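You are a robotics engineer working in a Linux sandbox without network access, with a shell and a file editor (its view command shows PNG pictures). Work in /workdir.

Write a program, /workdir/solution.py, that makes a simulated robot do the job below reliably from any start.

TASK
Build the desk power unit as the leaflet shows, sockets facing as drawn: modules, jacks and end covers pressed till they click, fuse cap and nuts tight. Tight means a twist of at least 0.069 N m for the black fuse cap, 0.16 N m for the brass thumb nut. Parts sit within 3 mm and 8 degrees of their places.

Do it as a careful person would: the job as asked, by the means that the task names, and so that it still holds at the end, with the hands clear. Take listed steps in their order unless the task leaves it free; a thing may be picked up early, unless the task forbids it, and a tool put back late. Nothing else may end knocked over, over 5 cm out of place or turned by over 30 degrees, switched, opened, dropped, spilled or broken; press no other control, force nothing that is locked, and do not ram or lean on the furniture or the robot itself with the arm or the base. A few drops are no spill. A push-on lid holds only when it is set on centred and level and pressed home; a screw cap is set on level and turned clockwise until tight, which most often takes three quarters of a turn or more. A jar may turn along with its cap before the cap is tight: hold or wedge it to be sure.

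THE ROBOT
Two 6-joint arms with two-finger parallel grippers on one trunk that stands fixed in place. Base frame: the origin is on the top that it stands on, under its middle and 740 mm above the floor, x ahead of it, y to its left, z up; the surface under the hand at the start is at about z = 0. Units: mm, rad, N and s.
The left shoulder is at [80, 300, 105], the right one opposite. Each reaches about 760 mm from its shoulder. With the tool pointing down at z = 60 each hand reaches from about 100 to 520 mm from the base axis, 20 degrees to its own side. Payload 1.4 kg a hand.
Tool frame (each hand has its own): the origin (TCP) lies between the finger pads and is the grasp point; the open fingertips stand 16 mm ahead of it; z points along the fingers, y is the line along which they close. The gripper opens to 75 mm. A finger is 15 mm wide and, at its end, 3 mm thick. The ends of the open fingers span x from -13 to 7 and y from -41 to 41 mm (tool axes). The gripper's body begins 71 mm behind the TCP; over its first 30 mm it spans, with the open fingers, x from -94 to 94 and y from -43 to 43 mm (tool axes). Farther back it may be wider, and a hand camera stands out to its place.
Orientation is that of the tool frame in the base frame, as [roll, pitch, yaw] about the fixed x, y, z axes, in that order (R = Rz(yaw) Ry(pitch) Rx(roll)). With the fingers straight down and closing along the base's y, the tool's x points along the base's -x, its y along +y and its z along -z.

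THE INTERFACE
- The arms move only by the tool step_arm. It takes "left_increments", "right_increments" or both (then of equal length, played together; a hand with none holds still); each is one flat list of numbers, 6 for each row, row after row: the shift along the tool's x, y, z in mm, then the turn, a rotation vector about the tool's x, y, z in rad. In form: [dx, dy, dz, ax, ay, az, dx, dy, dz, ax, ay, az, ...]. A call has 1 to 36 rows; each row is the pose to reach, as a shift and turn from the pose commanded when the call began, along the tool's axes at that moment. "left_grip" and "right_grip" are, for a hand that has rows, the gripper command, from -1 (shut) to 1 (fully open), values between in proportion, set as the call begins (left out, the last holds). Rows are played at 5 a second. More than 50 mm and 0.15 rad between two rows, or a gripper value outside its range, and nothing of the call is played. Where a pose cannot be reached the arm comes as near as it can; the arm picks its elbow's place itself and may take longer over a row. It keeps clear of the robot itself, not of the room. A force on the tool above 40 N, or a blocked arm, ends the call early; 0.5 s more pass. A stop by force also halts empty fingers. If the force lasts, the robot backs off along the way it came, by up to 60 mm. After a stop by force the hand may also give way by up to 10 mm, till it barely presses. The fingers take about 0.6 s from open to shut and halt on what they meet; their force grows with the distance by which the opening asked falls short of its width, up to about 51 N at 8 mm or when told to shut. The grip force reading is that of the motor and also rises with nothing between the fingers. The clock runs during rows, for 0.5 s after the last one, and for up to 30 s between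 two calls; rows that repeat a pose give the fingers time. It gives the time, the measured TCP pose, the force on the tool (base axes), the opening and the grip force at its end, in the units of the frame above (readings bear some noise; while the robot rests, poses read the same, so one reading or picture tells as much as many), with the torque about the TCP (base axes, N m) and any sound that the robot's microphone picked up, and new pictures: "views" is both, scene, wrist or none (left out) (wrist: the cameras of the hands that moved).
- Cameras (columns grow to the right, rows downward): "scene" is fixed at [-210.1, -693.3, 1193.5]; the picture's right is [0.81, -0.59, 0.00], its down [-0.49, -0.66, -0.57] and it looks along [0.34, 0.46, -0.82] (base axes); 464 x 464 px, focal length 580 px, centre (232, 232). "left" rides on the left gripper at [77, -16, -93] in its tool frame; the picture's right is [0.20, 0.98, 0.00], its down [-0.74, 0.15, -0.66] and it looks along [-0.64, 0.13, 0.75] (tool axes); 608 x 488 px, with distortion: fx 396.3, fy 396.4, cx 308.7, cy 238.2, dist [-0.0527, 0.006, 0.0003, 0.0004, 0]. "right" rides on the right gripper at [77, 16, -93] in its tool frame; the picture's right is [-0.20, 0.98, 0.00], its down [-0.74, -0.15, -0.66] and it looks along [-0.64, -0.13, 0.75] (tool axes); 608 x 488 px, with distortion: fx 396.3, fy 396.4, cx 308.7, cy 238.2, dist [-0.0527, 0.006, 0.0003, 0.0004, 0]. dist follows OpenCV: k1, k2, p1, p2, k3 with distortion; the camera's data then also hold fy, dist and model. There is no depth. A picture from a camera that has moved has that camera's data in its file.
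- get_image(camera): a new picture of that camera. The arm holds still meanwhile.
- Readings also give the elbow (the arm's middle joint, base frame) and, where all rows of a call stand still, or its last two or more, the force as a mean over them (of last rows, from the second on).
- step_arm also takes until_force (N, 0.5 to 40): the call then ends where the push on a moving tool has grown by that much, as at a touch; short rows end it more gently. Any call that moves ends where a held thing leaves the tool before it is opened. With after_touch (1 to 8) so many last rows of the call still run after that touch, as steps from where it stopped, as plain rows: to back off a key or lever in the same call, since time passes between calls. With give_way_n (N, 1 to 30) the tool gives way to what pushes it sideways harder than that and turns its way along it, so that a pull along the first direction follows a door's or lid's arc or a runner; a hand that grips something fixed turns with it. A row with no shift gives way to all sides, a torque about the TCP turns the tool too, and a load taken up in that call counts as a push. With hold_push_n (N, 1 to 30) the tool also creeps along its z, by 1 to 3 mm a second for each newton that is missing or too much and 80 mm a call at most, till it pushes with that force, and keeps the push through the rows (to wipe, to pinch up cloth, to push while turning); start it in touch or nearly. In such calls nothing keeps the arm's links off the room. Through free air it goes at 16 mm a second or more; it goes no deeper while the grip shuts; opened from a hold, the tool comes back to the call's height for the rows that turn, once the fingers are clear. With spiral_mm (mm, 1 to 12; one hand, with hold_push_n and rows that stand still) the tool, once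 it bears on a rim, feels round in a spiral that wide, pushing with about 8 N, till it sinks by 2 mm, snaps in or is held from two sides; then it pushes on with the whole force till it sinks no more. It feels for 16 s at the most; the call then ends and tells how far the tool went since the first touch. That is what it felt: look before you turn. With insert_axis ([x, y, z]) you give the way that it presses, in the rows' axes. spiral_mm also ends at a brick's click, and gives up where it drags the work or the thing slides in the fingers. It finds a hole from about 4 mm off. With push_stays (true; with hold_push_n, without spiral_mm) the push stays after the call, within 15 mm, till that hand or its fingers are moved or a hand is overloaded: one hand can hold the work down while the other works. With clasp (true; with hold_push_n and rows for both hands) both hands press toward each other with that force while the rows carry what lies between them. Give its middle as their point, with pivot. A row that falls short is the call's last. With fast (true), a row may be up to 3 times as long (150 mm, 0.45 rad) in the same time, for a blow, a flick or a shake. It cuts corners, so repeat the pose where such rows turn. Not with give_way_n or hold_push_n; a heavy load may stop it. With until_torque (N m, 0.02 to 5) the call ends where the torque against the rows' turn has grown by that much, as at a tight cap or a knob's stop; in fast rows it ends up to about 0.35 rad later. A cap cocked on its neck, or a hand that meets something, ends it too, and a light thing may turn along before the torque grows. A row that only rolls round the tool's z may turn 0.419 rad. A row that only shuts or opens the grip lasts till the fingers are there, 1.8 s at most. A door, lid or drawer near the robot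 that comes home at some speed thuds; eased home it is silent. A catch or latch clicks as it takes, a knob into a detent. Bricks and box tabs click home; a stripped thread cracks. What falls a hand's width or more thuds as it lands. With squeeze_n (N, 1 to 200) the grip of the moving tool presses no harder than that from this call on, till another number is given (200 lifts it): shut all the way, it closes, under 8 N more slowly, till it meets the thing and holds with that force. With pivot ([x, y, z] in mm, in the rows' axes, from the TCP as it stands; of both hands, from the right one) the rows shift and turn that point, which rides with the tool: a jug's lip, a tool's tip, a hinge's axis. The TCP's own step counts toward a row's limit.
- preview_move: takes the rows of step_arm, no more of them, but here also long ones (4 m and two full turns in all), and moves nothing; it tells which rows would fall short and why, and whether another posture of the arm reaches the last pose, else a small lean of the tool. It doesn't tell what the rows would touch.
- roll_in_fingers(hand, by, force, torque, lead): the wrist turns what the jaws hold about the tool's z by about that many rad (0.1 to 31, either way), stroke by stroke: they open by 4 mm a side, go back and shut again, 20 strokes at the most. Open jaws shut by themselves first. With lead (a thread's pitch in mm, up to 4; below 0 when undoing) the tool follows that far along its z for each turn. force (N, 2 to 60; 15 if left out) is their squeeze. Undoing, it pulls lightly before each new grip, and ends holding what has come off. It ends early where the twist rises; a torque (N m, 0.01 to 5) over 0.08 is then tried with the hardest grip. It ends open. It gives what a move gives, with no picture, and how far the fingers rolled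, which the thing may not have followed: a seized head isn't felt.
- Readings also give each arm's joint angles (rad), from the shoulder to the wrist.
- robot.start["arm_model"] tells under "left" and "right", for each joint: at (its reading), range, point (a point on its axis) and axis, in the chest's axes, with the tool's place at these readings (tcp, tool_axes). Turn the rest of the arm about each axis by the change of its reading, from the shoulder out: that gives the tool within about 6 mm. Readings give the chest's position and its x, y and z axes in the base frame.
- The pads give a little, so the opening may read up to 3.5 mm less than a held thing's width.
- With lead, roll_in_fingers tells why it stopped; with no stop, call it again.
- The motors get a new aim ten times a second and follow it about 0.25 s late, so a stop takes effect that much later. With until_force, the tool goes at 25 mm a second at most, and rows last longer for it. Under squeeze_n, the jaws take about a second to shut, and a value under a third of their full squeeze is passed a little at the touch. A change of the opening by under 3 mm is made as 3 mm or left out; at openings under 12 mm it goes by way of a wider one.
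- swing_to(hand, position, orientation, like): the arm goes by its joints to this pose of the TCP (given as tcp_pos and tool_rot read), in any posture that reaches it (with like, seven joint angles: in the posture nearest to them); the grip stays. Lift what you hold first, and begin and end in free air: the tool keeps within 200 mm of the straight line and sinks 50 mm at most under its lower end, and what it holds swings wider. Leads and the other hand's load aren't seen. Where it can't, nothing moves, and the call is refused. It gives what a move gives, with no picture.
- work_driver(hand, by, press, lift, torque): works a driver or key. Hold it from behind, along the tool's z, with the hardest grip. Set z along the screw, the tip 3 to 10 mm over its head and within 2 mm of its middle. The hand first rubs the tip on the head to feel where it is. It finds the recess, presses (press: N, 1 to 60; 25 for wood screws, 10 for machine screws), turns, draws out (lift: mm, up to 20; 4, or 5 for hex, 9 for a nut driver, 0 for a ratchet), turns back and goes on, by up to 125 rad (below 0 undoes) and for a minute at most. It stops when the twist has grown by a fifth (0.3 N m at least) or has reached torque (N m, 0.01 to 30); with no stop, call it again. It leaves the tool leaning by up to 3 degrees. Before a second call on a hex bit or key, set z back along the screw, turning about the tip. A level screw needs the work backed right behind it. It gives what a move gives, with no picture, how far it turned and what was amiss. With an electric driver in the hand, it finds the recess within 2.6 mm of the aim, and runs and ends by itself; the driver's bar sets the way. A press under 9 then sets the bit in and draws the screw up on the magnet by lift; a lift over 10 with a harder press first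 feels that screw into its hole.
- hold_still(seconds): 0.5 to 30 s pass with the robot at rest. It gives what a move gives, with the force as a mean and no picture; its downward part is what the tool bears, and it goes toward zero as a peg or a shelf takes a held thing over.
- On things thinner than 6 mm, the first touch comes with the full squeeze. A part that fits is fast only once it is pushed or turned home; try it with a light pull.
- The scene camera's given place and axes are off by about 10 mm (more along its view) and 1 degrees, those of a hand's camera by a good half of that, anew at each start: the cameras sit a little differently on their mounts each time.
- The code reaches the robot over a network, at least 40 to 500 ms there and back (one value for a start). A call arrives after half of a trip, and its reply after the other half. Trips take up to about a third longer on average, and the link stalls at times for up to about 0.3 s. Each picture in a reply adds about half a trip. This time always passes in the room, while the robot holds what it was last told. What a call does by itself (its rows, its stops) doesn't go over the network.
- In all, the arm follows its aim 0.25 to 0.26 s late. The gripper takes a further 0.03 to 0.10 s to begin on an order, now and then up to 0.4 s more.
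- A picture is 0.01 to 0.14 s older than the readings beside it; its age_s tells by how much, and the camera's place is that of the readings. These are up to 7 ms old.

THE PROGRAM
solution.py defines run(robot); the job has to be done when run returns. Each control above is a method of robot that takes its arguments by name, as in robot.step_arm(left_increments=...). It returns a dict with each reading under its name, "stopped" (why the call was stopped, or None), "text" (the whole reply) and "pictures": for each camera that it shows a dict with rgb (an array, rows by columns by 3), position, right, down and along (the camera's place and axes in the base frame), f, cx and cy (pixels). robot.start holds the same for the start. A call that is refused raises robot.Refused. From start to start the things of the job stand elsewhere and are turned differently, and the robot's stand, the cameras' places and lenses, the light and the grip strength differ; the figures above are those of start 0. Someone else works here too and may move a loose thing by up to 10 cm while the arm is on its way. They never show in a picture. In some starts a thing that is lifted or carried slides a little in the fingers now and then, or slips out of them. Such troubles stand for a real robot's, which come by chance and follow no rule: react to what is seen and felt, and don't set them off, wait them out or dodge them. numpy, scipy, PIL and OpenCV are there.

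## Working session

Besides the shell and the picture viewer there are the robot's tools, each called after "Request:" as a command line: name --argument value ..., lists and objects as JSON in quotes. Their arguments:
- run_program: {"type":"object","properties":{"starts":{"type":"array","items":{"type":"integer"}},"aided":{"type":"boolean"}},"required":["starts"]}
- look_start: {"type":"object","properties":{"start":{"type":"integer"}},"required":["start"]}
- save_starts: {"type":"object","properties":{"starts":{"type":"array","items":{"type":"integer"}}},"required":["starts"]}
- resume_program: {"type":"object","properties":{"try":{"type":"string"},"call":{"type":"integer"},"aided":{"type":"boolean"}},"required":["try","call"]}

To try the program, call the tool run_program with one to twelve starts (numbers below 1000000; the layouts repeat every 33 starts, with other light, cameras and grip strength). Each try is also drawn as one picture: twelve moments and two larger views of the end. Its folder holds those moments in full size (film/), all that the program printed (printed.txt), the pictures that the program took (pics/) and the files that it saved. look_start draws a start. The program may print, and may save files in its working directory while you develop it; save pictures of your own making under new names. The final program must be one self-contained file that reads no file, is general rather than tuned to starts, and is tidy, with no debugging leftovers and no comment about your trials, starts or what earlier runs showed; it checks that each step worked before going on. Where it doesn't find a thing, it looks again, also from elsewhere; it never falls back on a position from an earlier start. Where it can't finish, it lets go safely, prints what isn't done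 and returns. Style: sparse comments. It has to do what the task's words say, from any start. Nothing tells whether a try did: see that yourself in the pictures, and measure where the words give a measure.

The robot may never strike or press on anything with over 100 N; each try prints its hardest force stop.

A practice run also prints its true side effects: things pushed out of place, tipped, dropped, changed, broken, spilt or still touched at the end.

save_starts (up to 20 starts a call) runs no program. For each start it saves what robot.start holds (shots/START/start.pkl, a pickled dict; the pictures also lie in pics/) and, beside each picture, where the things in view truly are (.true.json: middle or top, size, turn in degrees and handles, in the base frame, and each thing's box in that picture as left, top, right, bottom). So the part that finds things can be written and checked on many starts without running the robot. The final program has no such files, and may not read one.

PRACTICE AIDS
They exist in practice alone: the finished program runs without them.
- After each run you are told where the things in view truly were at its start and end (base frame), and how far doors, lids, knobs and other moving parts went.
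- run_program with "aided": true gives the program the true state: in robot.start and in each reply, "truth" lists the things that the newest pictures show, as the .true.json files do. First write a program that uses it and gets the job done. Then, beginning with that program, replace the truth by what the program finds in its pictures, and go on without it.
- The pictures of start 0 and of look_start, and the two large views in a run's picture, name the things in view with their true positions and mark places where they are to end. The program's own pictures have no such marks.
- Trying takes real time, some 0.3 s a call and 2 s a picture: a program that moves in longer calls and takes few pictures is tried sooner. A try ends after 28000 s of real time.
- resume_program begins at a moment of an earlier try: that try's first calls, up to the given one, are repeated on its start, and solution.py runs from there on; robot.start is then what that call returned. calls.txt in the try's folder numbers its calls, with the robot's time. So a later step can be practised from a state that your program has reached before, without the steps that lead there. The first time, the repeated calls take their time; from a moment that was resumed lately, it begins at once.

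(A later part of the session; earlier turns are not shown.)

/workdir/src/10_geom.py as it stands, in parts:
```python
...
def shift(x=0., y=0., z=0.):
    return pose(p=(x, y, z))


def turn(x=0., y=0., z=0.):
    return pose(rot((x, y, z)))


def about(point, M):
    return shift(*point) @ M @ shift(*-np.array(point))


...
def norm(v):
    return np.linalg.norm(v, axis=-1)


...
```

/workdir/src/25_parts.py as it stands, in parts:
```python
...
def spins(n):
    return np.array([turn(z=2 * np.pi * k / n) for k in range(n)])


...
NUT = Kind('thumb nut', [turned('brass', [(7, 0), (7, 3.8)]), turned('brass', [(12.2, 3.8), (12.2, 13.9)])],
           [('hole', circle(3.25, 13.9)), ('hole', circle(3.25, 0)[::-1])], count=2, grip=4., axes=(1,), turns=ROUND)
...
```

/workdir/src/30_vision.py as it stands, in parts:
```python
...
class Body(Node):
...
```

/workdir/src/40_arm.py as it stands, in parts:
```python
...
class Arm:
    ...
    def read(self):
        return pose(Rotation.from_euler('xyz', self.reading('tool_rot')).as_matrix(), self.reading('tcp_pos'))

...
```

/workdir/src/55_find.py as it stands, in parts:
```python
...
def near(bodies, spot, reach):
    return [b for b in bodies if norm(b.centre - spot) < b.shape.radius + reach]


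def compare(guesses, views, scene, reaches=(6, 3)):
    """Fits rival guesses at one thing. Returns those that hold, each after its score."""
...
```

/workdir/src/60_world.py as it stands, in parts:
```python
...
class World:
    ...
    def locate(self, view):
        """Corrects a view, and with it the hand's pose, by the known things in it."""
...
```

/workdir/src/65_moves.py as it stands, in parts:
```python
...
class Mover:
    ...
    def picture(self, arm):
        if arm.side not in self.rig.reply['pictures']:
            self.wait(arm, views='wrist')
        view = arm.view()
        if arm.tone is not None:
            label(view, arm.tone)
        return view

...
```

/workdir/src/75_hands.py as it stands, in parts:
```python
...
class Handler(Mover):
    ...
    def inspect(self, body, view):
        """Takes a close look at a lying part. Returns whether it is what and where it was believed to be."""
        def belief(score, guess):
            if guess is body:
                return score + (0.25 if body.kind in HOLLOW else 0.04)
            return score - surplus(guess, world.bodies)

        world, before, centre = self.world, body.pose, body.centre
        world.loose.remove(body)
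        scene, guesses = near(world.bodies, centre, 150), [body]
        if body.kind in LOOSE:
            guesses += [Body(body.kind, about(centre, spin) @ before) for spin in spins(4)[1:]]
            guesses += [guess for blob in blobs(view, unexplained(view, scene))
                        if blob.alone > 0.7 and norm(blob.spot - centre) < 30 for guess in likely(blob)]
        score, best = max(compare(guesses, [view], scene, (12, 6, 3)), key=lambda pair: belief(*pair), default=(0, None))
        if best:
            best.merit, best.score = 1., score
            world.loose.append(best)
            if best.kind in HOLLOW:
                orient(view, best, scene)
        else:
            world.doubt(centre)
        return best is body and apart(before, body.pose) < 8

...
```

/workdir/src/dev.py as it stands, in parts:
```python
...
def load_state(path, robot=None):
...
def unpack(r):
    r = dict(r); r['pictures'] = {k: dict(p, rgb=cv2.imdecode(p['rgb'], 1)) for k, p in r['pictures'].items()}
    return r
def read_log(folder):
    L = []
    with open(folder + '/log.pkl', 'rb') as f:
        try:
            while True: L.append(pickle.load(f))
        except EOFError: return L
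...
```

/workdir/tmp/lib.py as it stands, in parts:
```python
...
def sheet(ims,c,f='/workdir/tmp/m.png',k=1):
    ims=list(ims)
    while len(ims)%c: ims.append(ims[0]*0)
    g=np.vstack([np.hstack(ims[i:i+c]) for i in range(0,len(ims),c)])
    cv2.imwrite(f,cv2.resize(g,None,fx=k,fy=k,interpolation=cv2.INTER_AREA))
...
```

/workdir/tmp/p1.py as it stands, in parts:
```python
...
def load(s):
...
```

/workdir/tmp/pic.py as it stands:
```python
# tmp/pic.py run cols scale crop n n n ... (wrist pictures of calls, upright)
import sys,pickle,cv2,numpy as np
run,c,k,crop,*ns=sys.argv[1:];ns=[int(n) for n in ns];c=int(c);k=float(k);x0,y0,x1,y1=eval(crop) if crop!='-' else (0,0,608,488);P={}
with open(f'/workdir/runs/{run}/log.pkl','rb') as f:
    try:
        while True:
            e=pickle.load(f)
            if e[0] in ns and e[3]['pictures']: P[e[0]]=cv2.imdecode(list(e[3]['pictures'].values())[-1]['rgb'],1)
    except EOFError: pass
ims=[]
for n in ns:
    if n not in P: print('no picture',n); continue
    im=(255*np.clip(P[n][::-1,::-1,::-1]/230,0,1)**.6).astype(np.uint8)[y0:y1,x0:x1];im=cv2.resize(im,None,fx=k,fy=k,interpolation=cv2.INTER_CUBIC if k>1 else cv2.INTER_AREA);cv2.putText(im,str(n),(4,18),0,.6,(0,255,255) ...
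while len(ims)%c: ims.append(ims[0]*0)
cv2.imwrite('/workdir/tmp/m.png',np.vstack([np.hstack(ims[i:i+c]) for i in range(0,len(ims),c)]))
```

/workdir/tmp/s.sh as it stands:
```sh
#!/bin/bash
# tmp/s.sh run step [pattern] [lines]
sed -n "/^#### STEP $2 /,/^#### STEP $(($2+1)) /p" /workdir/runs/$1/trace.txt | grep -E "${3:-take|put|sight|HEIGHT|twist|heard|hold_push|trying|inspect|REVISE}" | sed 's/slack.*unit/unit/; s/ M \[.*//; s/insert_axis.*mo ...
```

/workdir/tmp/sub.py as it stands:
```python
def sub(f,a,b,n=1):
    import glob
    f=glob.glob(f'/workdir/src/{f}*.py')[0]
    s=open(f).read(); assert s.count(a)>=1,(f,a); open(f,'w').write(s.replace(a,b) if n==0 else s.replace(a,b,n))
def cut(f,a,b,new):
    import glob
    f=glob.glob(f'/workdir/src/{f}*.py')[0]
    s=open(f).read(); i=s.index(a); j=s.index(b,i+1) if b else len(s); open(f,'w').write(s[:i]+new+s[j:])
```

```bash
cd /workdir; tmp/s.sh 042_start339 15 "take|put|sight|HEIGHT|twist|heard|trying|inspect|REVISE|load" 14 150; tmp/s.sh 042_start330 8 "take|put|trying|inspect|REVISE|load" 20 150
```

```text
 take fascia frame at [291. 78. 8.] up 1.0 left tilt 0 w 57 cost 0.1 via []
 449 inspect fascia frame True [-0.02 -0.01 0. 0. 0. 0. ] fascia frame 1.14
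trying again: stopped in row 6 (left hand): the held thing left the tool; the commanded pose is now the measured one
 take fascia frame at [289. 77. 8.] up 1.0 right tilt -15 w 57 cost 0.7 via []
 461 inspect fascia frame False [ 0.02 -0.28 0. 0. 0. -0.09] end cover 1.11
 take fascia frame at [291. 78. 8.] up 1.0 left tilt -8 w 57 cost 1.0 via []
 467 inspect fascia frame True [0.01 0.01 0. 0. 0. 0. ] fascia frame 1.28
 470 load gap 0.4 sup 0.89 moved [ 0.01 0.38 0.02 -0.19 -0.13 0.05]
 471 load gap 0.4 sup 0.66 moved [ 5.88 -0.11 5.49 -0.02 -0.75 0.27]
 471 sight [-5.4 -1.4 35.5] tilt [-0.8 0.7]
 472 load gap 0.4 sup 0.80 moved [-0. 0.01 0.01 0.14 -0.12 -0.02]
 472 sight [ 0.5 -0.4 26.8] tilt [-0.4 0.2]
 473 load gap 0.4 sup 0.80 moved [ 0. -0.01 0.01 -0. -0.01 -0. ]
 473 sight [ 0.3 -0. 27.3] tilt [-0.3 0.1]
trying again: no hand can bring the number module to its place
 241 REVISE +number module[ 624. -283. 11.]
 take number module at [ 624. -283. 11.] up 0.1 right tilt -27 w 45 cost 7.3 via [[330.0, -417.0], [180.0, -160.0]]
 242 inspect number module True [ 0. 0. 0. -0. -0. 0.] number module 1.34
 248 load gap -0.6 sup 0.80 moved [ 0.37 -0.5 -0.1 0.09 -0.3 0.05]
 put [ 330. -417. 9.] up 0.1 tipped 0 tilt -27
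 249 load gap -0.6 sup 0.80 moved [ 0.04 0.08 -0.12 -0.17 -0.16 -0.09]
 take number module at [ 339. -399. 11.] up 0.1 right tilt 26 w 45 cost 2.0 via [[140.0, -100.0]]
 253 inspect number module True [-0. 0. -0. 0. 0. -0.] number module 1.32
 259 load gap -0.6 sup 0.94 moved [-0.08 -0.35 0.04 -0.06 -0.06 0.04]
 put [ 140. -100. 0.] up 1.0 tipped 8 tilt -53
 260 load gap -0.6 sup 0.95 moved [-0.09 -0.06 -0.01 -0.06 0. 0.1 ]
 take number module at [141. -99. 20.] up 1.0 right tilt 0 w 45 cost 0.2 via []
 264 inspect number module True [-0.01 0. 0. 0. 0. -0. ] number module 1.24
 267 load gap -0.6 sup 0.86 moved [-1.14 -0.24 -0.26 -0.1 0.04 0.11]
 268 load gap -0.6 sup 0.91 moved [-0.2 -0.08 -0.05 -0.01 -0. 0.08]
 269 load gap -0.6 sup 0.91 moved [-0.02 0.01 0.01 0.02 0.04 -0.03]
 276 load gap -0.6 sup 0.90 moved [-0.03 0.05 -0. -0.04 -0.05 -0.01]
```

```bash
cd /workdir; tmp/s.sh 042_start339 17 "take|put|HEIGHT|twist|heard|trying|inspect|REVISE" 200 150 | tail -n +36 | head -60; python3 tmp/pic.py 042_start339 4 1 154,150,454,400 705 767 811 840 712 758 781 832
```

```text
trying again: the thumb nut is not in its place
 take thumb nut at [182. -98. 47.] up 1.0 right tilt -3 w 25 cost 4.8 via [[440.0, -300.0]]
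 840 inspect thumb nut True [-0.06 0.05 0.01 0.13 0.07 0.67] thumb nut 0.98
 854 twist arc 248 tq 0.10 turned -209 False
 863 twist arc 248 tq 0.10 turned -208 False
 866 HEIGHT thumb nut -4.1 sup 0.77 unit 0.89 [182.9 98.7 -89.8]
 867 HEIGHT thumb nut -4.2 sup 0.69 unit 0.90 [182.8 98.7 -89.8]
 870 twist arc 248 tq 0.10 turned -207 False
trying again: the thumb nut is not in its place
 take thumb nut at [184. -99. 48.] up 1.0 right tilt -0 w 25 cost 1.1 via []
 875 inspect thumb nut True [ 0.01 -0.01 0. -0.02 -0.01 0.89] thumb nut 1.04
 884 twist arc 248 tq 0.10 turned -207 False
 893 twist arc 248 tq 0.10 turned -206 False
 896 HEIGHT thumb nut -3.6 sup 0.74 unit 0.91 [183.1 98.5 -89.8]
trying again: the thumb nut is not in its place
 take thumb nut at [185. -99. 49.] up 1.0 left tilt -12 w 25 cost 0.9 via []
 901 inspect thumb nut True [ 0.08 0.01 -0.01 0.83 -0.23 4.87] thumb nut 0.79
 put [200. 500. 0.] up 1.0 tipped 0 tilt -11
 take thumb nut at [200. 499. 7.] up 1.0 left tilt 0 w 25 cost 0.1 via []
 909 inspect thumb nut False [0.01 0.01 0. 0. 0. 0.5 ] thumb nut 1.07
 take thumb nut at [197. 499. 7.] up -1.0 left tilt -45 w 25 cost 7.7 via [[263.0, 434.0], [300.0, -160.0]]
 910 inspect thumb nut True [ 0.05 -0.03 0. 0. 0. 2.06] thumb nut 1.11
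 put [263. 434. 12.] up 0.0 tipped 8 tilt 37
 take thumb nut at [260. 441. 12.] up 0.0 left tilt -0 w 25 cost 4.9 via [[197.0, 506.0], [300.0, -160.0]]
 919 inspect thumb nut False [ 0. 0.62 -0.75 5.33 -0. -0. ] thumb nut 1.05
 take thumb nut at [251. 435. 12.] up 0.0 left tilt 0 w 25 cost 5.0 via [[207.0, 500.0], [300.0, -160.0]]
 920 inspect thumb nut True [ 0. -0.03 -0.02 -0.18 0. 0. ] thumb nut 1.05
 put [207. 500. 12.] up 0.0 tipped 0 tilt -0
 take thumb nut at [200. 501. 12.] up 0.0 left tilt -30 w 25 cost 5.1 via [[207.0, 500.0], [300.0, -160.0]]
 928 inspect thumb nut True [ 0. -0.04 -0. -0.21 -0. 0. ] thumb nut 1.19
 put [207. 500. 12.] up 0.0 tipped 0 tilt -30
 take thumb nut at [200. 500. 12.] up 0.0 left tilt 22 w 25 cost 5.2 via [[207.0, 500.0], [300.0, -160.0]]
 936 inspect thumb nut True [ 0. -0.05 0.01 0.09 0. -0. ] thumb nut 1.03
 put [207. 500. 12.] up 0.0 tipped 0 tilt 22
 take thumb nut at [200. 501. 12.] up 0.0 left tilt -50 w 25 cost 5.6 via [[300.0, -80.0]]
 944 inspect thumb nut True [ 0. -0.21 -0. -0.94 0. 0. ] thumb nut 1.13
 put [300. -80. 0.] up 1.0 tipped 8 tilt 32
 take thumb nut at [299. -80. 7.] up 1.0 right tilt 0 w 25 cost 0.1 via []
 953 inspect thumb nut True [-0. 0.01 0. 0. 0. 2.69] thumb nut 1.15
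 963 twist arc 248 tq 0.10 turned -206 False
 966 HEIGHT thumb nut 5.2 sup 0.84 unit 0.93 [182.4 98.3 -89.7]
 967 HEIGHT thumb nut 5.4 sup 0.85 unit 0.91 [182.3 98.4 -89.8]
 970 twist arc 248 tq 0.10 turned -206 False
 972 HEIGHT thumb nut 4.9 sup 0.88 unit 0.91 [182.4 98.4 -89.8]
 975 twist arc 248 tq 0.10 turned -207 False
 977 HEIGHT thumb nut 4.1 sup 0.86 unit 0.91 [182.4 98.5 -89.8]
 980 twist arc 248 tq 0.10 turned -206 False
 982 HEIGHT thumb nut 3.6 sup 0.89 unit 0.91 [182.4 98.4 -89.9]
 985 twist arc 248 tq 0.10 turned -207 False
 987 HEIGHT thumb nut 2.8 sup 0.88 unit 0.91 [182.5 98.5 -89.9]
 990 twist arc 248 tq 0.10 turned -207 False
 992 HEIGHT thumb nut 2.2 sup 0.88 unit 0.91 [182.5 98.5 -89.9]
 995 twist arc 248 tq 0.10 turned -206 False
 997 HEIGHT thumb nut 1.6 sup 0.9 unit 0.91 [182.5 98.5 -89.9]
 1000 twist arc 248 tq 0.10 turned -207 False
 1002 HEIGHT thumb nut 0.9 sup 0.85 unit 0.90 [182.6 98.5 -89.9]
 1005 twist arc 248 tq 0.10 turned -207 False
 1007 HEIGHT thumb nut 0.4 sup 0.91 unit 0.91 [182.4 98.5 -89.9]
 1011 twist arc 248 tq 0.10 turned -121 True
 1013 HEIGHT thumb nut 0.2 sup 0.87 unit 0.91 [182.5 98.5 -89.9]
```

View /workdir/tmp/m.png

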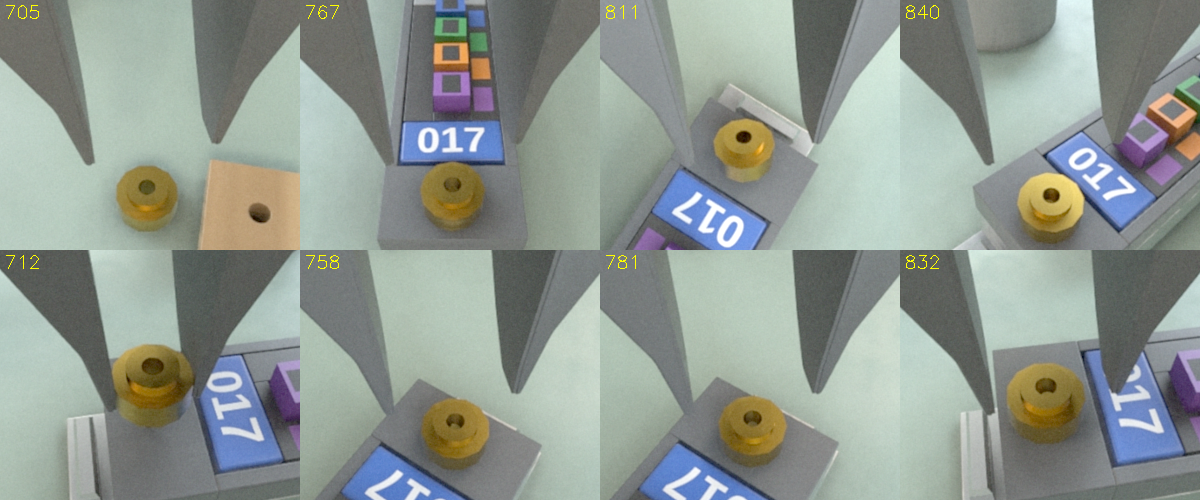

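```bash
cd /workdir; cat > tmp/c5.py <<'E'
import os; os.environ['QUIET']='1'
exec(open('/workdir/tmp/lib.py').read())
for d in sorted(glob.glob('/workdir/runs/042_*')):
  run=os.path.basename(d); T=open(d+'/trace.txt').read()
  cks=sorted(int(f.split('_')[-1][:-4]) for f in glob.glob(d+'/ck_*'))
  L={e[0]:e for e in read_log(d)}
  for m in re.finditer(r'take thumb nut at \[(.*?)\] up (\S+).*?(\d+) inspect thumb nut',T,re.S):
    P=np.array(m[1].split(),float); n=int(m[3])
    if abs(float(m[2]))<.5: continue
    b=load_state(f'{d}/ck_{max(c for c in cks if c<n)}.pkl'); w=b.world; r=L[n][3]; b.rig.reply=unpack(r); a=[a for a in b.rig.arms if a.side in r['pictures']][0]; a.slack=np.zeros(6)
    w.loose=[x for x in w.loose if norm(x.centre-P)>25 and (x.kind is not NUT)]
    v=b.picture(a); w.locate(v)
    up=shift(*P-NUT.shape.centre); G=[Body(NUT,up),Body(NUT,up@about(NUT.shape.centre,turn(y=np.pi)))]
    R=dict((g,s) for s,g in compare(G,[v],near(w.bodies,P,150),(12,6,3)))
    print(run[-3:],n,P,[round(R.get(g,0),2) for g in G])
E
python3 tmp/c5.py
```

```text
330 517 [ 487. -167.    7.] [np.float64(1.18), np.float64(1.04)]
330 529 [139. -61.   7.] [np.float64(1.16), np.float64(0.98)]
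330 640 [ 545. -318.    7.] [np.float64(1.11), np.float64(0.87)]
332 490 [474. -41.   7.] [np.float64(1.15), np.float64(0.92)]
332 603 [181. -14.   7.] [np.float64(1.18), np.float64(1.0)]
333 530 [ 411. -241.    7.] [np.float64(1.11), np.float64(0.98)]
333 539 [140. -60.   7.] [np.float64(1.19), np.float64(1.01)]
333 629 [ 467. -385.    7.] [np.float64(1.19), np.float64(1.0)]
334 549 [479. 125.   7.] [np.float64(1.13), np.float64(0.97)]
334 634 [463.  22.   7.] [np.float64(1.11), np.float64(1.0)]
335 424 [354. -55.   7.] [np.float64(1.19), 0]
335 534 [ 521. -388.    7.] [np.float64(1.22), np.float64(1.02)]
339 550 [378. 115.   7.] [np.float64(1.08), np.float64(0.99)]
339 698 [ 229. -248.    7.] [np.float64(0.87), np.float64(0.63)]
339 705 [ 291. -256.    7.] [np.float64(0.87), np.float64(1.02)]
339 767 [ 184. -100.   48.] [np.float64(1.09), np.float64(0.95)]
339 786 [184. -98.  48.] [np.float64(1.06), np.float64(0.97)]
339 811 [ 187. -102.   54.] [np.float64(0.77), 0]
339 840 [182. -98.  47.] [np.float64(1.0), np.float64(0.88)]
339 875 [184. -99.  48.] [np.float64(1.03), np.float64(0.94)]
339 901 [185. -99.  49.] [np.float64(0.94), np.float64(0.9)]
339 909 [200. 499.   7.] [np.float64(0.96), np.float64(1.07)]
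339 910 [197. 499.   7.] [0, np.float64(0.98)]
339 953 [299. -80.   7.] [np.float64(1.09), np.float64(0.99)]
342 464 [ 451. -283.    7.] [np.float64(0.93), np.float64(0.74)]
342 474 [159. 100.   7.] [np.float64(1.21), np.float64(0.95)]
342 595 [ 216. -365.    7.] [np.float64(0.96), np.float64(0.73)]
347 614 [ 160. -432.    7.] [np.float64(1.15), np.float64(1.0)]
347 623 [140. -60.   7.] [np.float64(1.14), np.float64(0.97)]
347 723 [ 303. -220.    7.] [np.float64(0.94), np.float64(0.74)]
348 549 [ 401. -398.    7.] [np.float64(1.14), np.float64(1.02)]
348 624 [ 550. -610.    7.] [np.float64(1.26), 0]
348 632 [ 161. -540.    7.] [np.float64(1.21), 0]
355 464 [ 305. -238.    7.] [np.float64(1.14), np.float64(0.95)]
355 473 [139. -59.   7.] [np.float64(1.2), np.float64(0.99)]
355 559 [ 402. -130.    7.] [np.float64(1.01), np.float64(0.82)]
358 467 [ 183. -540.    7.] [np.float64(1.2), np.float64(0.95)]
358 603 [ 353. -537.    7.] [np.float64(1.19), np.float64(0.95)]
360 488 [ 332. -369.    7.] [np.float64(1.15), np.float64(1.01)]
360 497 [140. -60.   7.] [np.float64(1.14), np.float64(1.01)]
360 604 [ 430. -357.    7.] [np.float64(1.09), np.float64(0.9)]
```

```bash
cd /workdir/tmp; cat > ed.py <<'E'
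from sub import *
sub('75',"""            guesses += [Body(body.kind, about(centre, spin) @ before) for spin in spins(4)[1:]]
""","""            guesses += [Body(body.kind, about(centre, spin) @ before) for spin in spins(4)[1:]]
            guesses += [Body(NUT, before @ about(NUT.shape.centre, turn(y=np.pi)))] * (body.kind is NUT)
""")
E
python3 ed.py; cd ..; ls pics start0/pics tmp/s0 tmp/s11 | head -80 | tr '\n' ' '; cat tmp/lf.py | head -30
```

```text
pics:  start0/pics: 000_left.json 000_left.png 000_right.json 000_right.png 000_scene.json 000_scene.png  tmp/s0: 1.png 10.png 11.png 12.png 13.png 14.png 15.png 16.png 17.png 18.png 19.png 2.png 20.png 21.png 22.png 23.png 24.png 25.png 26.png 27.png 28.png 29.png 3.png 30.png 31.png 32.png 34.png 35.png 36.png 37.png 38.png 39.png 4.png 40.png 41.png 43.png 44.png 45.png 46.png 47.png 48.png 49.png 5.png 50.png 51.png 52.png 53.png 54.png 55.png 56.png 57.png 58.png 59.png 6.png 60.png 61.png 62.png 63.png 64.png 65.png 66.png 67.png 68.png 69.png 7.png 70.png 71.png 72.png 73.png import os; os.environ['QUIET']='1'
exec(open('tmp/lib.py').read())
for s,ox,pts in ((11,708,[(845,148),(887,62),(939,229),(978,153)]),(0,354,[(514,96),(565,-2),(567,146),(695,91)]),(5,1062,[(1192,146),(1226,58),(1258,177),(1347,105)])):
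    p=pickle.load(open(f'shots/{s}/start.pkl','rb'))['pictures']['scene'];v=View(p,camera_pose(p))
    P=np.array(pts,float)-(ox,0)+(110,40);a,b=v.on_level(P[0],0),v.on_level(P[2],0);u=unit(b-a);r=v.rays(P[1]);t=v.eye+r*((a-v.eye)@u)/(r@u)
    print(a.round(),b.round(),t.round(),v.on_level(P[3],t[2]).round(),norm((t-a)[:2])/t[2])
```

```bash
cd /workdir; cat > tmp/c6.py <<'E'
import os; os.environ['QUIET']='1'
exec(open('/workdir/tmp/lib.py').read())
# pictures that show most of the leaflet from near
C=[]
for d in sorted(glob.glob('/workdir/runs/042_*'))[:12]:
  for n,name,kw,r in read_log(d):
    for s,p in r['pictures'].items():
      if s!='scene' and p['along'][0]>.75 and p['position'][0]>300: C.append((p['along'][0],d,n,s,np.round(p['position']),p))
C.sort(key=lambda c:-c[0]); print(len(C))
seen=set(); ims=[]
for c in C:
  k=(c[1],c[2]//15)
  if k in seen: continue
  seen.add(k); print(c[1][-3:],c[2],c[4],round(c[0],2)); ims.append(cv2.imdecode(c[5]['rgb'],1)[::-1,::-1,::-1])
  if len(ims)==6: break
sheet(ims,3,k=.8)
E
python3 tmp/c6.py; ls runs/00[1-5]*/ | head -40
```

```text
40
339 351 [ 350. -282.   73.] 0.98
347 375 [373.  91.  70.] 0.98
347 371 [370.  90.  71.] 0.98
348 262 [ 466. -413.   86.] 0.98
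342 28 [342. 141. 100.] 0.95
347 191 [ 411. -375.  103.] 0.93
runs/002_start1/:

runs/004_start0/:
calls.txt
film.png
log.pkl
printed.txt
solution.py

runs/005_start0/:
calls.txt
film.png
log.pkl
printed.txt
solution.py
```

View /workdir/tmp/m.png

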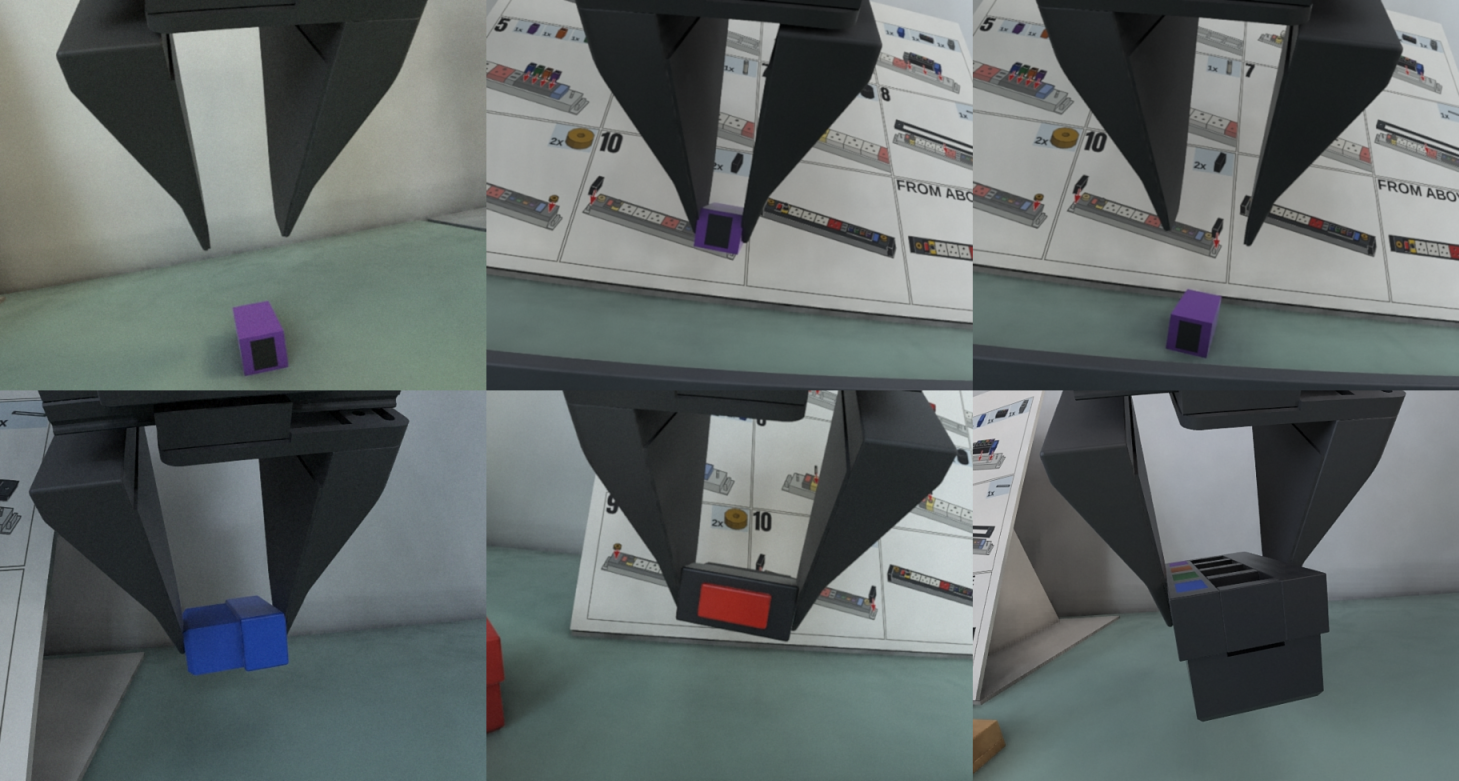

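```bash
cd /workdir; cat > tmp/c7.py <<'E'
import pickle,numpy as np,cv2
for run in ('004_start0','005_start0'):
    L=pickle.load(open(f'/workdir/runs/{run}/log.pkl','rb'))
    ims=[]
    for i,r in enumerate(L):
        if not isinstance(r,dict): r=[x for x in r if isinstance(x,dict) and 'pictures' in x][0]
        for s,p in r.get('pictures',{}).items():
            if s!='scene' and p['along'][0]>.45:
                im=np.uint8(p['rgb']); im=im if im.ndim==3 else cv2.imdecode(im,1)
                im=im[::-1,::-1,::-1].copy(); cv2.imwrite(f'/workdir/tmp/lf_{run[:3]}_{i}{s[0]}.png',im); print(run,i,s,np.round(p['position']),np.round(p['along'],2))
E
python3 tmp/c7.py
```

```text
(no output)
```

```bash
cd /workdir; cat > tmp/c7.py <<'E'
import os; os.environ['QUIET']='1'
exec(open('/workdir/tmp/lib.py').read())
for run in ('004_start0','005_start0'):
    L=pickle.load(open(f'/workdir/runs/{run}/log.pkl','rb')); print(run,len(L),type(L[0]))
    for i,r in enumerate(L):
        for s,p in r.get('pictures',{}).items():
            if s!='scene' and p['along'][0]>.2: print(i,s,np.round(p['position']),np.round(p['along'],2),np.shape(p['rgb']))
E
python3 tmp/c7.py | head -40; cat src/x1.py | head -50
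```

```text
004_start0 22 <class 'dict'>
005_start0 29 <class 'dict'>

HP=np.array([[x,y*s,z] for s in(1,-1) for x,y,z in[(7,41,16),(-13,41,16),(-94,60,-71),(20,65,-71),(95,30,-90),(75,30,-85),(-80,30,-170)]])
def run(robot):
    np.set_printoptions(precision=1,suppress=True,linewidth=200)
    A={h:Arm(robot,h) for h in('left','right')}
    tr=robot.start['truth']
    fr=[o for o in tr if o['name']=='fascia frame'][0]; fc=np.array(fr['centre'])
    LOG.append(dict(tag='start',r=robot.start))
    def safe(h,G):
        P=HP@G[:3,:3].T+G[:3,3]
        if P[:,2].min()<58: return False
        near=np.abs(P[:,1]-(fc[1]-40))<270
        if (P[near,0]>fc[0]+150+.57*P[near,2]).any(): return False
        if P[:,1].max()>fc[1]+600 or P[:,0].max()>fc[0]+330: return False
        if np.hypot(P[:,0]-60,np.abs(P[:,1])-300).min()<110 or np.hypot(P[:,0],P[:,1]).min()<100: return False
        return ik(h,G)[1]>.06
    try:
        for h,s in(('left',1),('right',-1)):
            a=A[h];a.cmd=a.pose.copy();home=ik(h,T(rz(s*.5)@DOWN,[300,400*s,125]))[0]
            for g in(0,35,75): a.move(a.cmd,hold=4,grip=g,views='wrist',tag=f'grip{g}')
            seen=set();tg=[]
            for o in tr+EXTRA.get(round(fc[1]),[]):
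                if o['name'] in seen or 'fascia' in o['name'] or s*(o['centre'][1]-fc[1]*.5)<0: continue
                seen.add(o['name']);tg.append((o['name'],np.array(o['centre'],float),2 if 'jack' in o['name'] else 3))
            tg+=[('house',fc+[-85,s*y,10],3) for y in(215,150,70,0)]+[('frame',fc+[0,s*190,5],2)]
            for name,c,n in tg:
                C=[]
                for yaw in np.arange(-3.1,3.1,.2):
                    for tilt in(-25,0,20):
                        R=rz(yaw)@ry(-np.radians(tilt))@DOWN
                        for d in(140,160,190,230):
                            G=T(R,c-R@(a.mount@[0,-.17*d,d,1])[:3])
                            if safe(h,G): C.append((G,(G@a.mount)[:3,3]-c,d));break
                got=[]
                for k in range(min(n,len(C))):
                    sc=[(min([np.linalg.norm(v/d-w) for w in got]) if got else abs(v[1])/d)-d/300 for G,v,d in C]
                    G,v,d=C[int(np.argmax(sc))];got.append(v/d)
                    q0=ik(h,a.cmd)[0];q=ik(h,G)[0]
                    if not all((HP@(M:=fk(h,q0+(q-q0)*t))[:3,:3].T+M[:3,3])[:,2].min()>52 for t in np.linspace(0,1,20)):
                        m=(q+q0)/2;m[1]-=.15;m[2]-=.1;jmove(a,m)
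                    r=jmove(a,q,views='wrist',tag=name,hold=1)
                    if r['stopped']: print(name,r['stopped']);return
            jmove(a,home)
    finally: save()
EXTRA={0:[dict(name='cover1',centre=[514,349,9]),dict(name='yellow fuse module',centre=[135,414,11])],162:[dict(name='cover1',centre=[395,485,20])]}
```

```bash
cd /workdir && ls && cat mk && wc src/*.py && ls runs | tail -20 && ls tmp/s0 | head -50
```

```text
bak
mk
pics
runs
shots
solution.py
src
start0
tmp
#!/bin/bash
cd /workdir; if [ -z "$1" ]; then cat src/[0-9]*.py > solution.py; else cat src/[0-9]*.py src/dev.py src/$1.py > solution.py; fi; python -m py_compile solution.py; rm -rf __pycache__
   159    703   5000 src/10_geom.py
    82    550   4228 src/20_shapes.py
    93    826   6032 src/25_parts.py
   249   1465  12375 src/30_vision.py
   123    796   6445 src/35_colour.py
   201   1311  10327 src/40_arm.py
    61    407   3143 src/50_calib.py
   199   1331  10437 src/55_find.py
   176   1205   9934 src/60_world.py
   171    852   8151 src/65_moves.py
   200   1416  11639 src/70_route.py
   303   1607  14796 src/75_hands.py
   276   1599  14007 src/80_job.py
    12     39    398 src/90_run.py
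   185   1237  10363 src/dev.py
    45    145   2698 src/x1.py
    12     62    533 src/x10.py
    25    114   1079 src/x11.py
    13     62    511 src/x12.py
    14     99   1168 src/x2.py
    10     36    370 src/x3.py
    15     48    473 src/x4.py
    74    440   3755 src/x5.py
    68    486   3778 src/x6.py
     7     13    157 src/x7.py
     5      6    103 src/x8.py
    28    256   2058 src/x9.py
    84    221   3746 src/xbase.py
    28     51   1383 src/xbase2.py
  2918  17383 149087 total
037_start300
037_start302
037_start312
037_start315
038_start302
039_start300
040_start315
041_start315
042_start330
042_start332
042_start333
042_start334
042_start335
042_start339
042_start342
042_start347
042_start348
042_start355
042_start358
042_start360
1.png
10.png
11.png
12.png
13.png
14.png
15.png
16.png
17.png
18.png
19.png
2.png
20.png
21.png
22.png
23.png
24.png
25.png
26.png
27.png
28.png
29.png
3.png
30.png
31.png
32.png
34.png
35.png
36.png
37.png
38.png
39.png
4.png
40.png
41.png
43.png
44.png
45.png
46.png
47.png
48.png
49.png
5.png
50.png
51.png
52.png
53.png
54.png
55.png
56.png
```

```bash
cd /workdir && tar czf bak/src_042.tgz src mk && cat src/25_parts.py
```

```text
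# ---------------------------------------------------------------- parts

def spins(n):
    return np.array([turn(z=2 * np.pi * k / n) for k in range(n)])


class Kind:
    """A sort of thing, drawn upright about the middle of its foot: x along the housing, y away from the robot.

    `grip` is the height above which the pads may hold it, `axes` are the lines along which they may close and
    `turns` tells how often it looks the same in one turn about z.
    """

    def __init__(self, name, solids, marks=(), count=1, grip=0., axes=(), turns=2):
        self.name, self.shape, self.count = name, Shape(solids, marks), count
        self.grip, self.axes, self.round = grip, axes, turns == ROUND
        self.twins = spins(turns)
        sides = [(1, 0, 0), (0, 1, 0), (-1, 0, 0), (0, -1, 0)][:max(4 // turns, 1)]
        self.rests = [shift(*-self.shape.centre * (1, 1, 0))] + [self.rest(down) for down in sides + [(0, 0, 1)] if axes]

    def rest(self, down):
        """The pose, centred over the origin, in which it lies on the face that looks this way."""
        centre, faces = self.shape.centre, ConvexHull(self.shape.points).equations
        normal = faces[np.argmin(faces[:, :3] @ down / (faces @ np.r_[centre, 1])), :3] * (np.abs(down) + UP > 0)
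        R = Rotation.align_vectors([-UP], [unit(normal)])[0].as_matrix()
        return pose(R, np.r_[-(R @ centre)[:2], -(self.shape.points @ R[2]).min()])


def module(name, colour, half, solids=(), marks=(), foot=None, axes=(0, 1, 2), **more):
    solids = [box(foot or colour, half - 1.45, 20.3, 0, 22.1, chamfer=1.8), box(colour, half, 22.35, 22.1, TOP), *solids]
    return Kind(name, solids, marks, grip=22., axes=axes, **more)


ROUND, TOP, BOTH = 24, 39.9, (-1, 1)
WALLS = -180 + 22.5 * np.array([0, 1, 2, 4, 6, 8, 10, 11, 15, 16])
FLOOR, RIM, FASCIA, STUD_X, STUD_TOP, TONGUE_X, TONGUE_TOP = 6., 27.9, 17., 197.9, 53.2, 222.5, 22.2
PORTS = dict(zip(('blue', 'green', 'orange', 'purple'), 21 * (np.arange(4) - 1.5)))
PINS = [('hole', circle(3.75, TOP, 0, 11.05))] + [('hole', circle(2.7, TOP, s * 9.55, -8)) for s in BOTH]

SWITCH = module('switch module', 'black', 10.8, [box('red', 6.2, 13, TOP, 42.6)], axes=(0, 1))
HOLDER = module('fuse module', 'yellow', 10.8, [turned('black', [(6.9, TOP), (6.9, 46)])], [('hole', circle(3.6, 46))],
                axes=(0, 1))
WHITE = module('white socket', 'white', 22.1, marks=PINS, foot='grey', count=3, turns=1)
RED = module('red socket', 'red', 22.1, marks=PINS, turns=1)
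CHARGER = module('charger module', 'grey', 10.8, marks=[('hole', square(6.5, 2.7, TOP, 0, s * 9)) for s in BOTH])
DATA = module('data module', 'black', 44.6, axes=(1, 2), turns=1,
              marks=[mark for colour, x in PORTS.items()
                     for mark in (('hole', square(7.8, 8.7, TOP, x)), (colour, square(7.5, 4.5, TOP, x, 15.5)))])
NUMBER = module('number module', 'blue', 10.8)
JACKS = [Kind(colour + ' jack', [box(colour, 7.4, 8.35, 0, 31, chamfer=1.65)], [('hole', square(5.8, 4.5, 31))],
              axes=(0, 1, 2)) for colour in PORTS]
FUSE = Kind('fuse', [turned('metal', [(3.1, 0), (3.1, 5.5)]), turned('white', [(2.95, 5.5), (2.95, 26.2)]),
                     turned('metal', [(3.1, 26.2), (3.1, 31.7)])], axes=(1,), turns=ROUND)
CAP = Kind('fuse cap', [turned('black', [(10.2, 0), (10.2, 18.1), (8.8, 19.5)])], [('hole', circle(7.1, 0)[::-1])],
           axes=(1,), turns=ROUND)
NUT = Kind('thumb nut', [turned('brass', [(7, 0), (7, 3.8)]), turned('brass', [(12.2, 3.8), (12.2, 13.9)])],
           [('hole', circle(3.25, 13.9)), ('hole', circle(3.25, 0)[::-1])], count=2, grip=4., axes=(1,), turns=ROUND)
COVER = Kind('end cover', [box('black', 8.8, 28.9, 0, 38.9)], [('hole', square(4.2, 17.8, 0)[::-1])], count=2,
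             axes=(0, 1, 2))
FRAME = Kind('fascia frame', [solid for s in BOTH for solid in (box('slate', 16.1, 28.7, 0, FASCIA, s * 196.5),
                                                               box('slate', 180.4, 2.8, 0, FASCIA, 0, s * 25.9))],
             [('hole', circle(3.7, FASCIA, s * STUD_X)) for s in BOTH], axes=(1,))
BLOCK = Kind('wooden block', [box('wood', 20, 20, 0, 15.4)], turns=4)
HOUSING = Kind('housing', [box('metal', 232, 28.85, 2.8, FLOOR)] + [box('metal', 1.5, 21.15, FLOOR, RIM, x) for x in WALLS[1:-1]]
               + [solid for s in BOTH for solid in (
                   box('metal', 212.8, 3.85, FLOOR, RIM, 0, s * 25), box('metal', 17.15, 21.15, FLOOR, RIM, s * 195.65),
                   turned('metal', [(2.7, RIM), (2.7, STUD_TOP - 1.5), (1.6, STUD_TOP)], s * STUD_X),
                   ('metal', [square(3.9 - c, 17.4 - c, z, s * TONGUE_X)
                              for c, z in ((0, FLOOR), (0, TONGUE_TOP - 1.5), (1.5, TONGUE_TOP))]))])
MODULES = [SWITCH, HOLDER, WHITE, WHITE, WHITE, RED, CHARGER, DATA, NUMBER]
HOLLOW = [CAP, COVER]
LOOSE = list(dict.fromkeys(MODULES)) + JACKS + HOLLOW + [NUT, BLOCK]


def finger(s):
    rings = []
    for z, outer in (-62, 22), (-46, 19.8), (-13, 6.5), (13.6, 2.05):
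        front, back, inner = np.array([6.5, -4.3, -1.05]) + np.array([1.1, -67.8, 3.9]) * (16 - z) / 78
        rings.append(square((front - back) / 2, (outer - inner) / 2, z, (front + back) / 2, s * (outer + inner) / 2))
    rings[3][[0, 3], 2] -= 1.65
    return Kind('finger', [('finger', rings[:3]), ('finger', rings[2:]), box('finger', 30, 6, -62, -44, -22, s * 16)])


FINGERS = {s: finger(s) for s in BOTH}
PALM = Shape([box('finger', 52, 70, -100, -60, x=-42)])
HAND = Shape([box('finger', 100, 62, -200, 16)])
LINKS = [Shape([turned('finger', [(38, -105), (44, 45)])]), Shape([box('finger', 37, 48, -36, UPPER_ARM + 40)]),
         Shape([box('finger', 60, 45, -40, FOREARM + 35, x=-20)]), Shape([box('finger', 70, 45, -WRIST - 35, 35)])]
STAND = Kind('stand', [turned('finger', [(47, 0), (47, 90)]), box('finger', 30, 30, 90, 200),
                       box('finger', 120, 55, 150, 700, x=-120)]
             + [box('finger', *size, x, y) for x, y, _ in BASES.values() for size in ((37, 101, 0, 4), (30, 34, 4, 135))])
```

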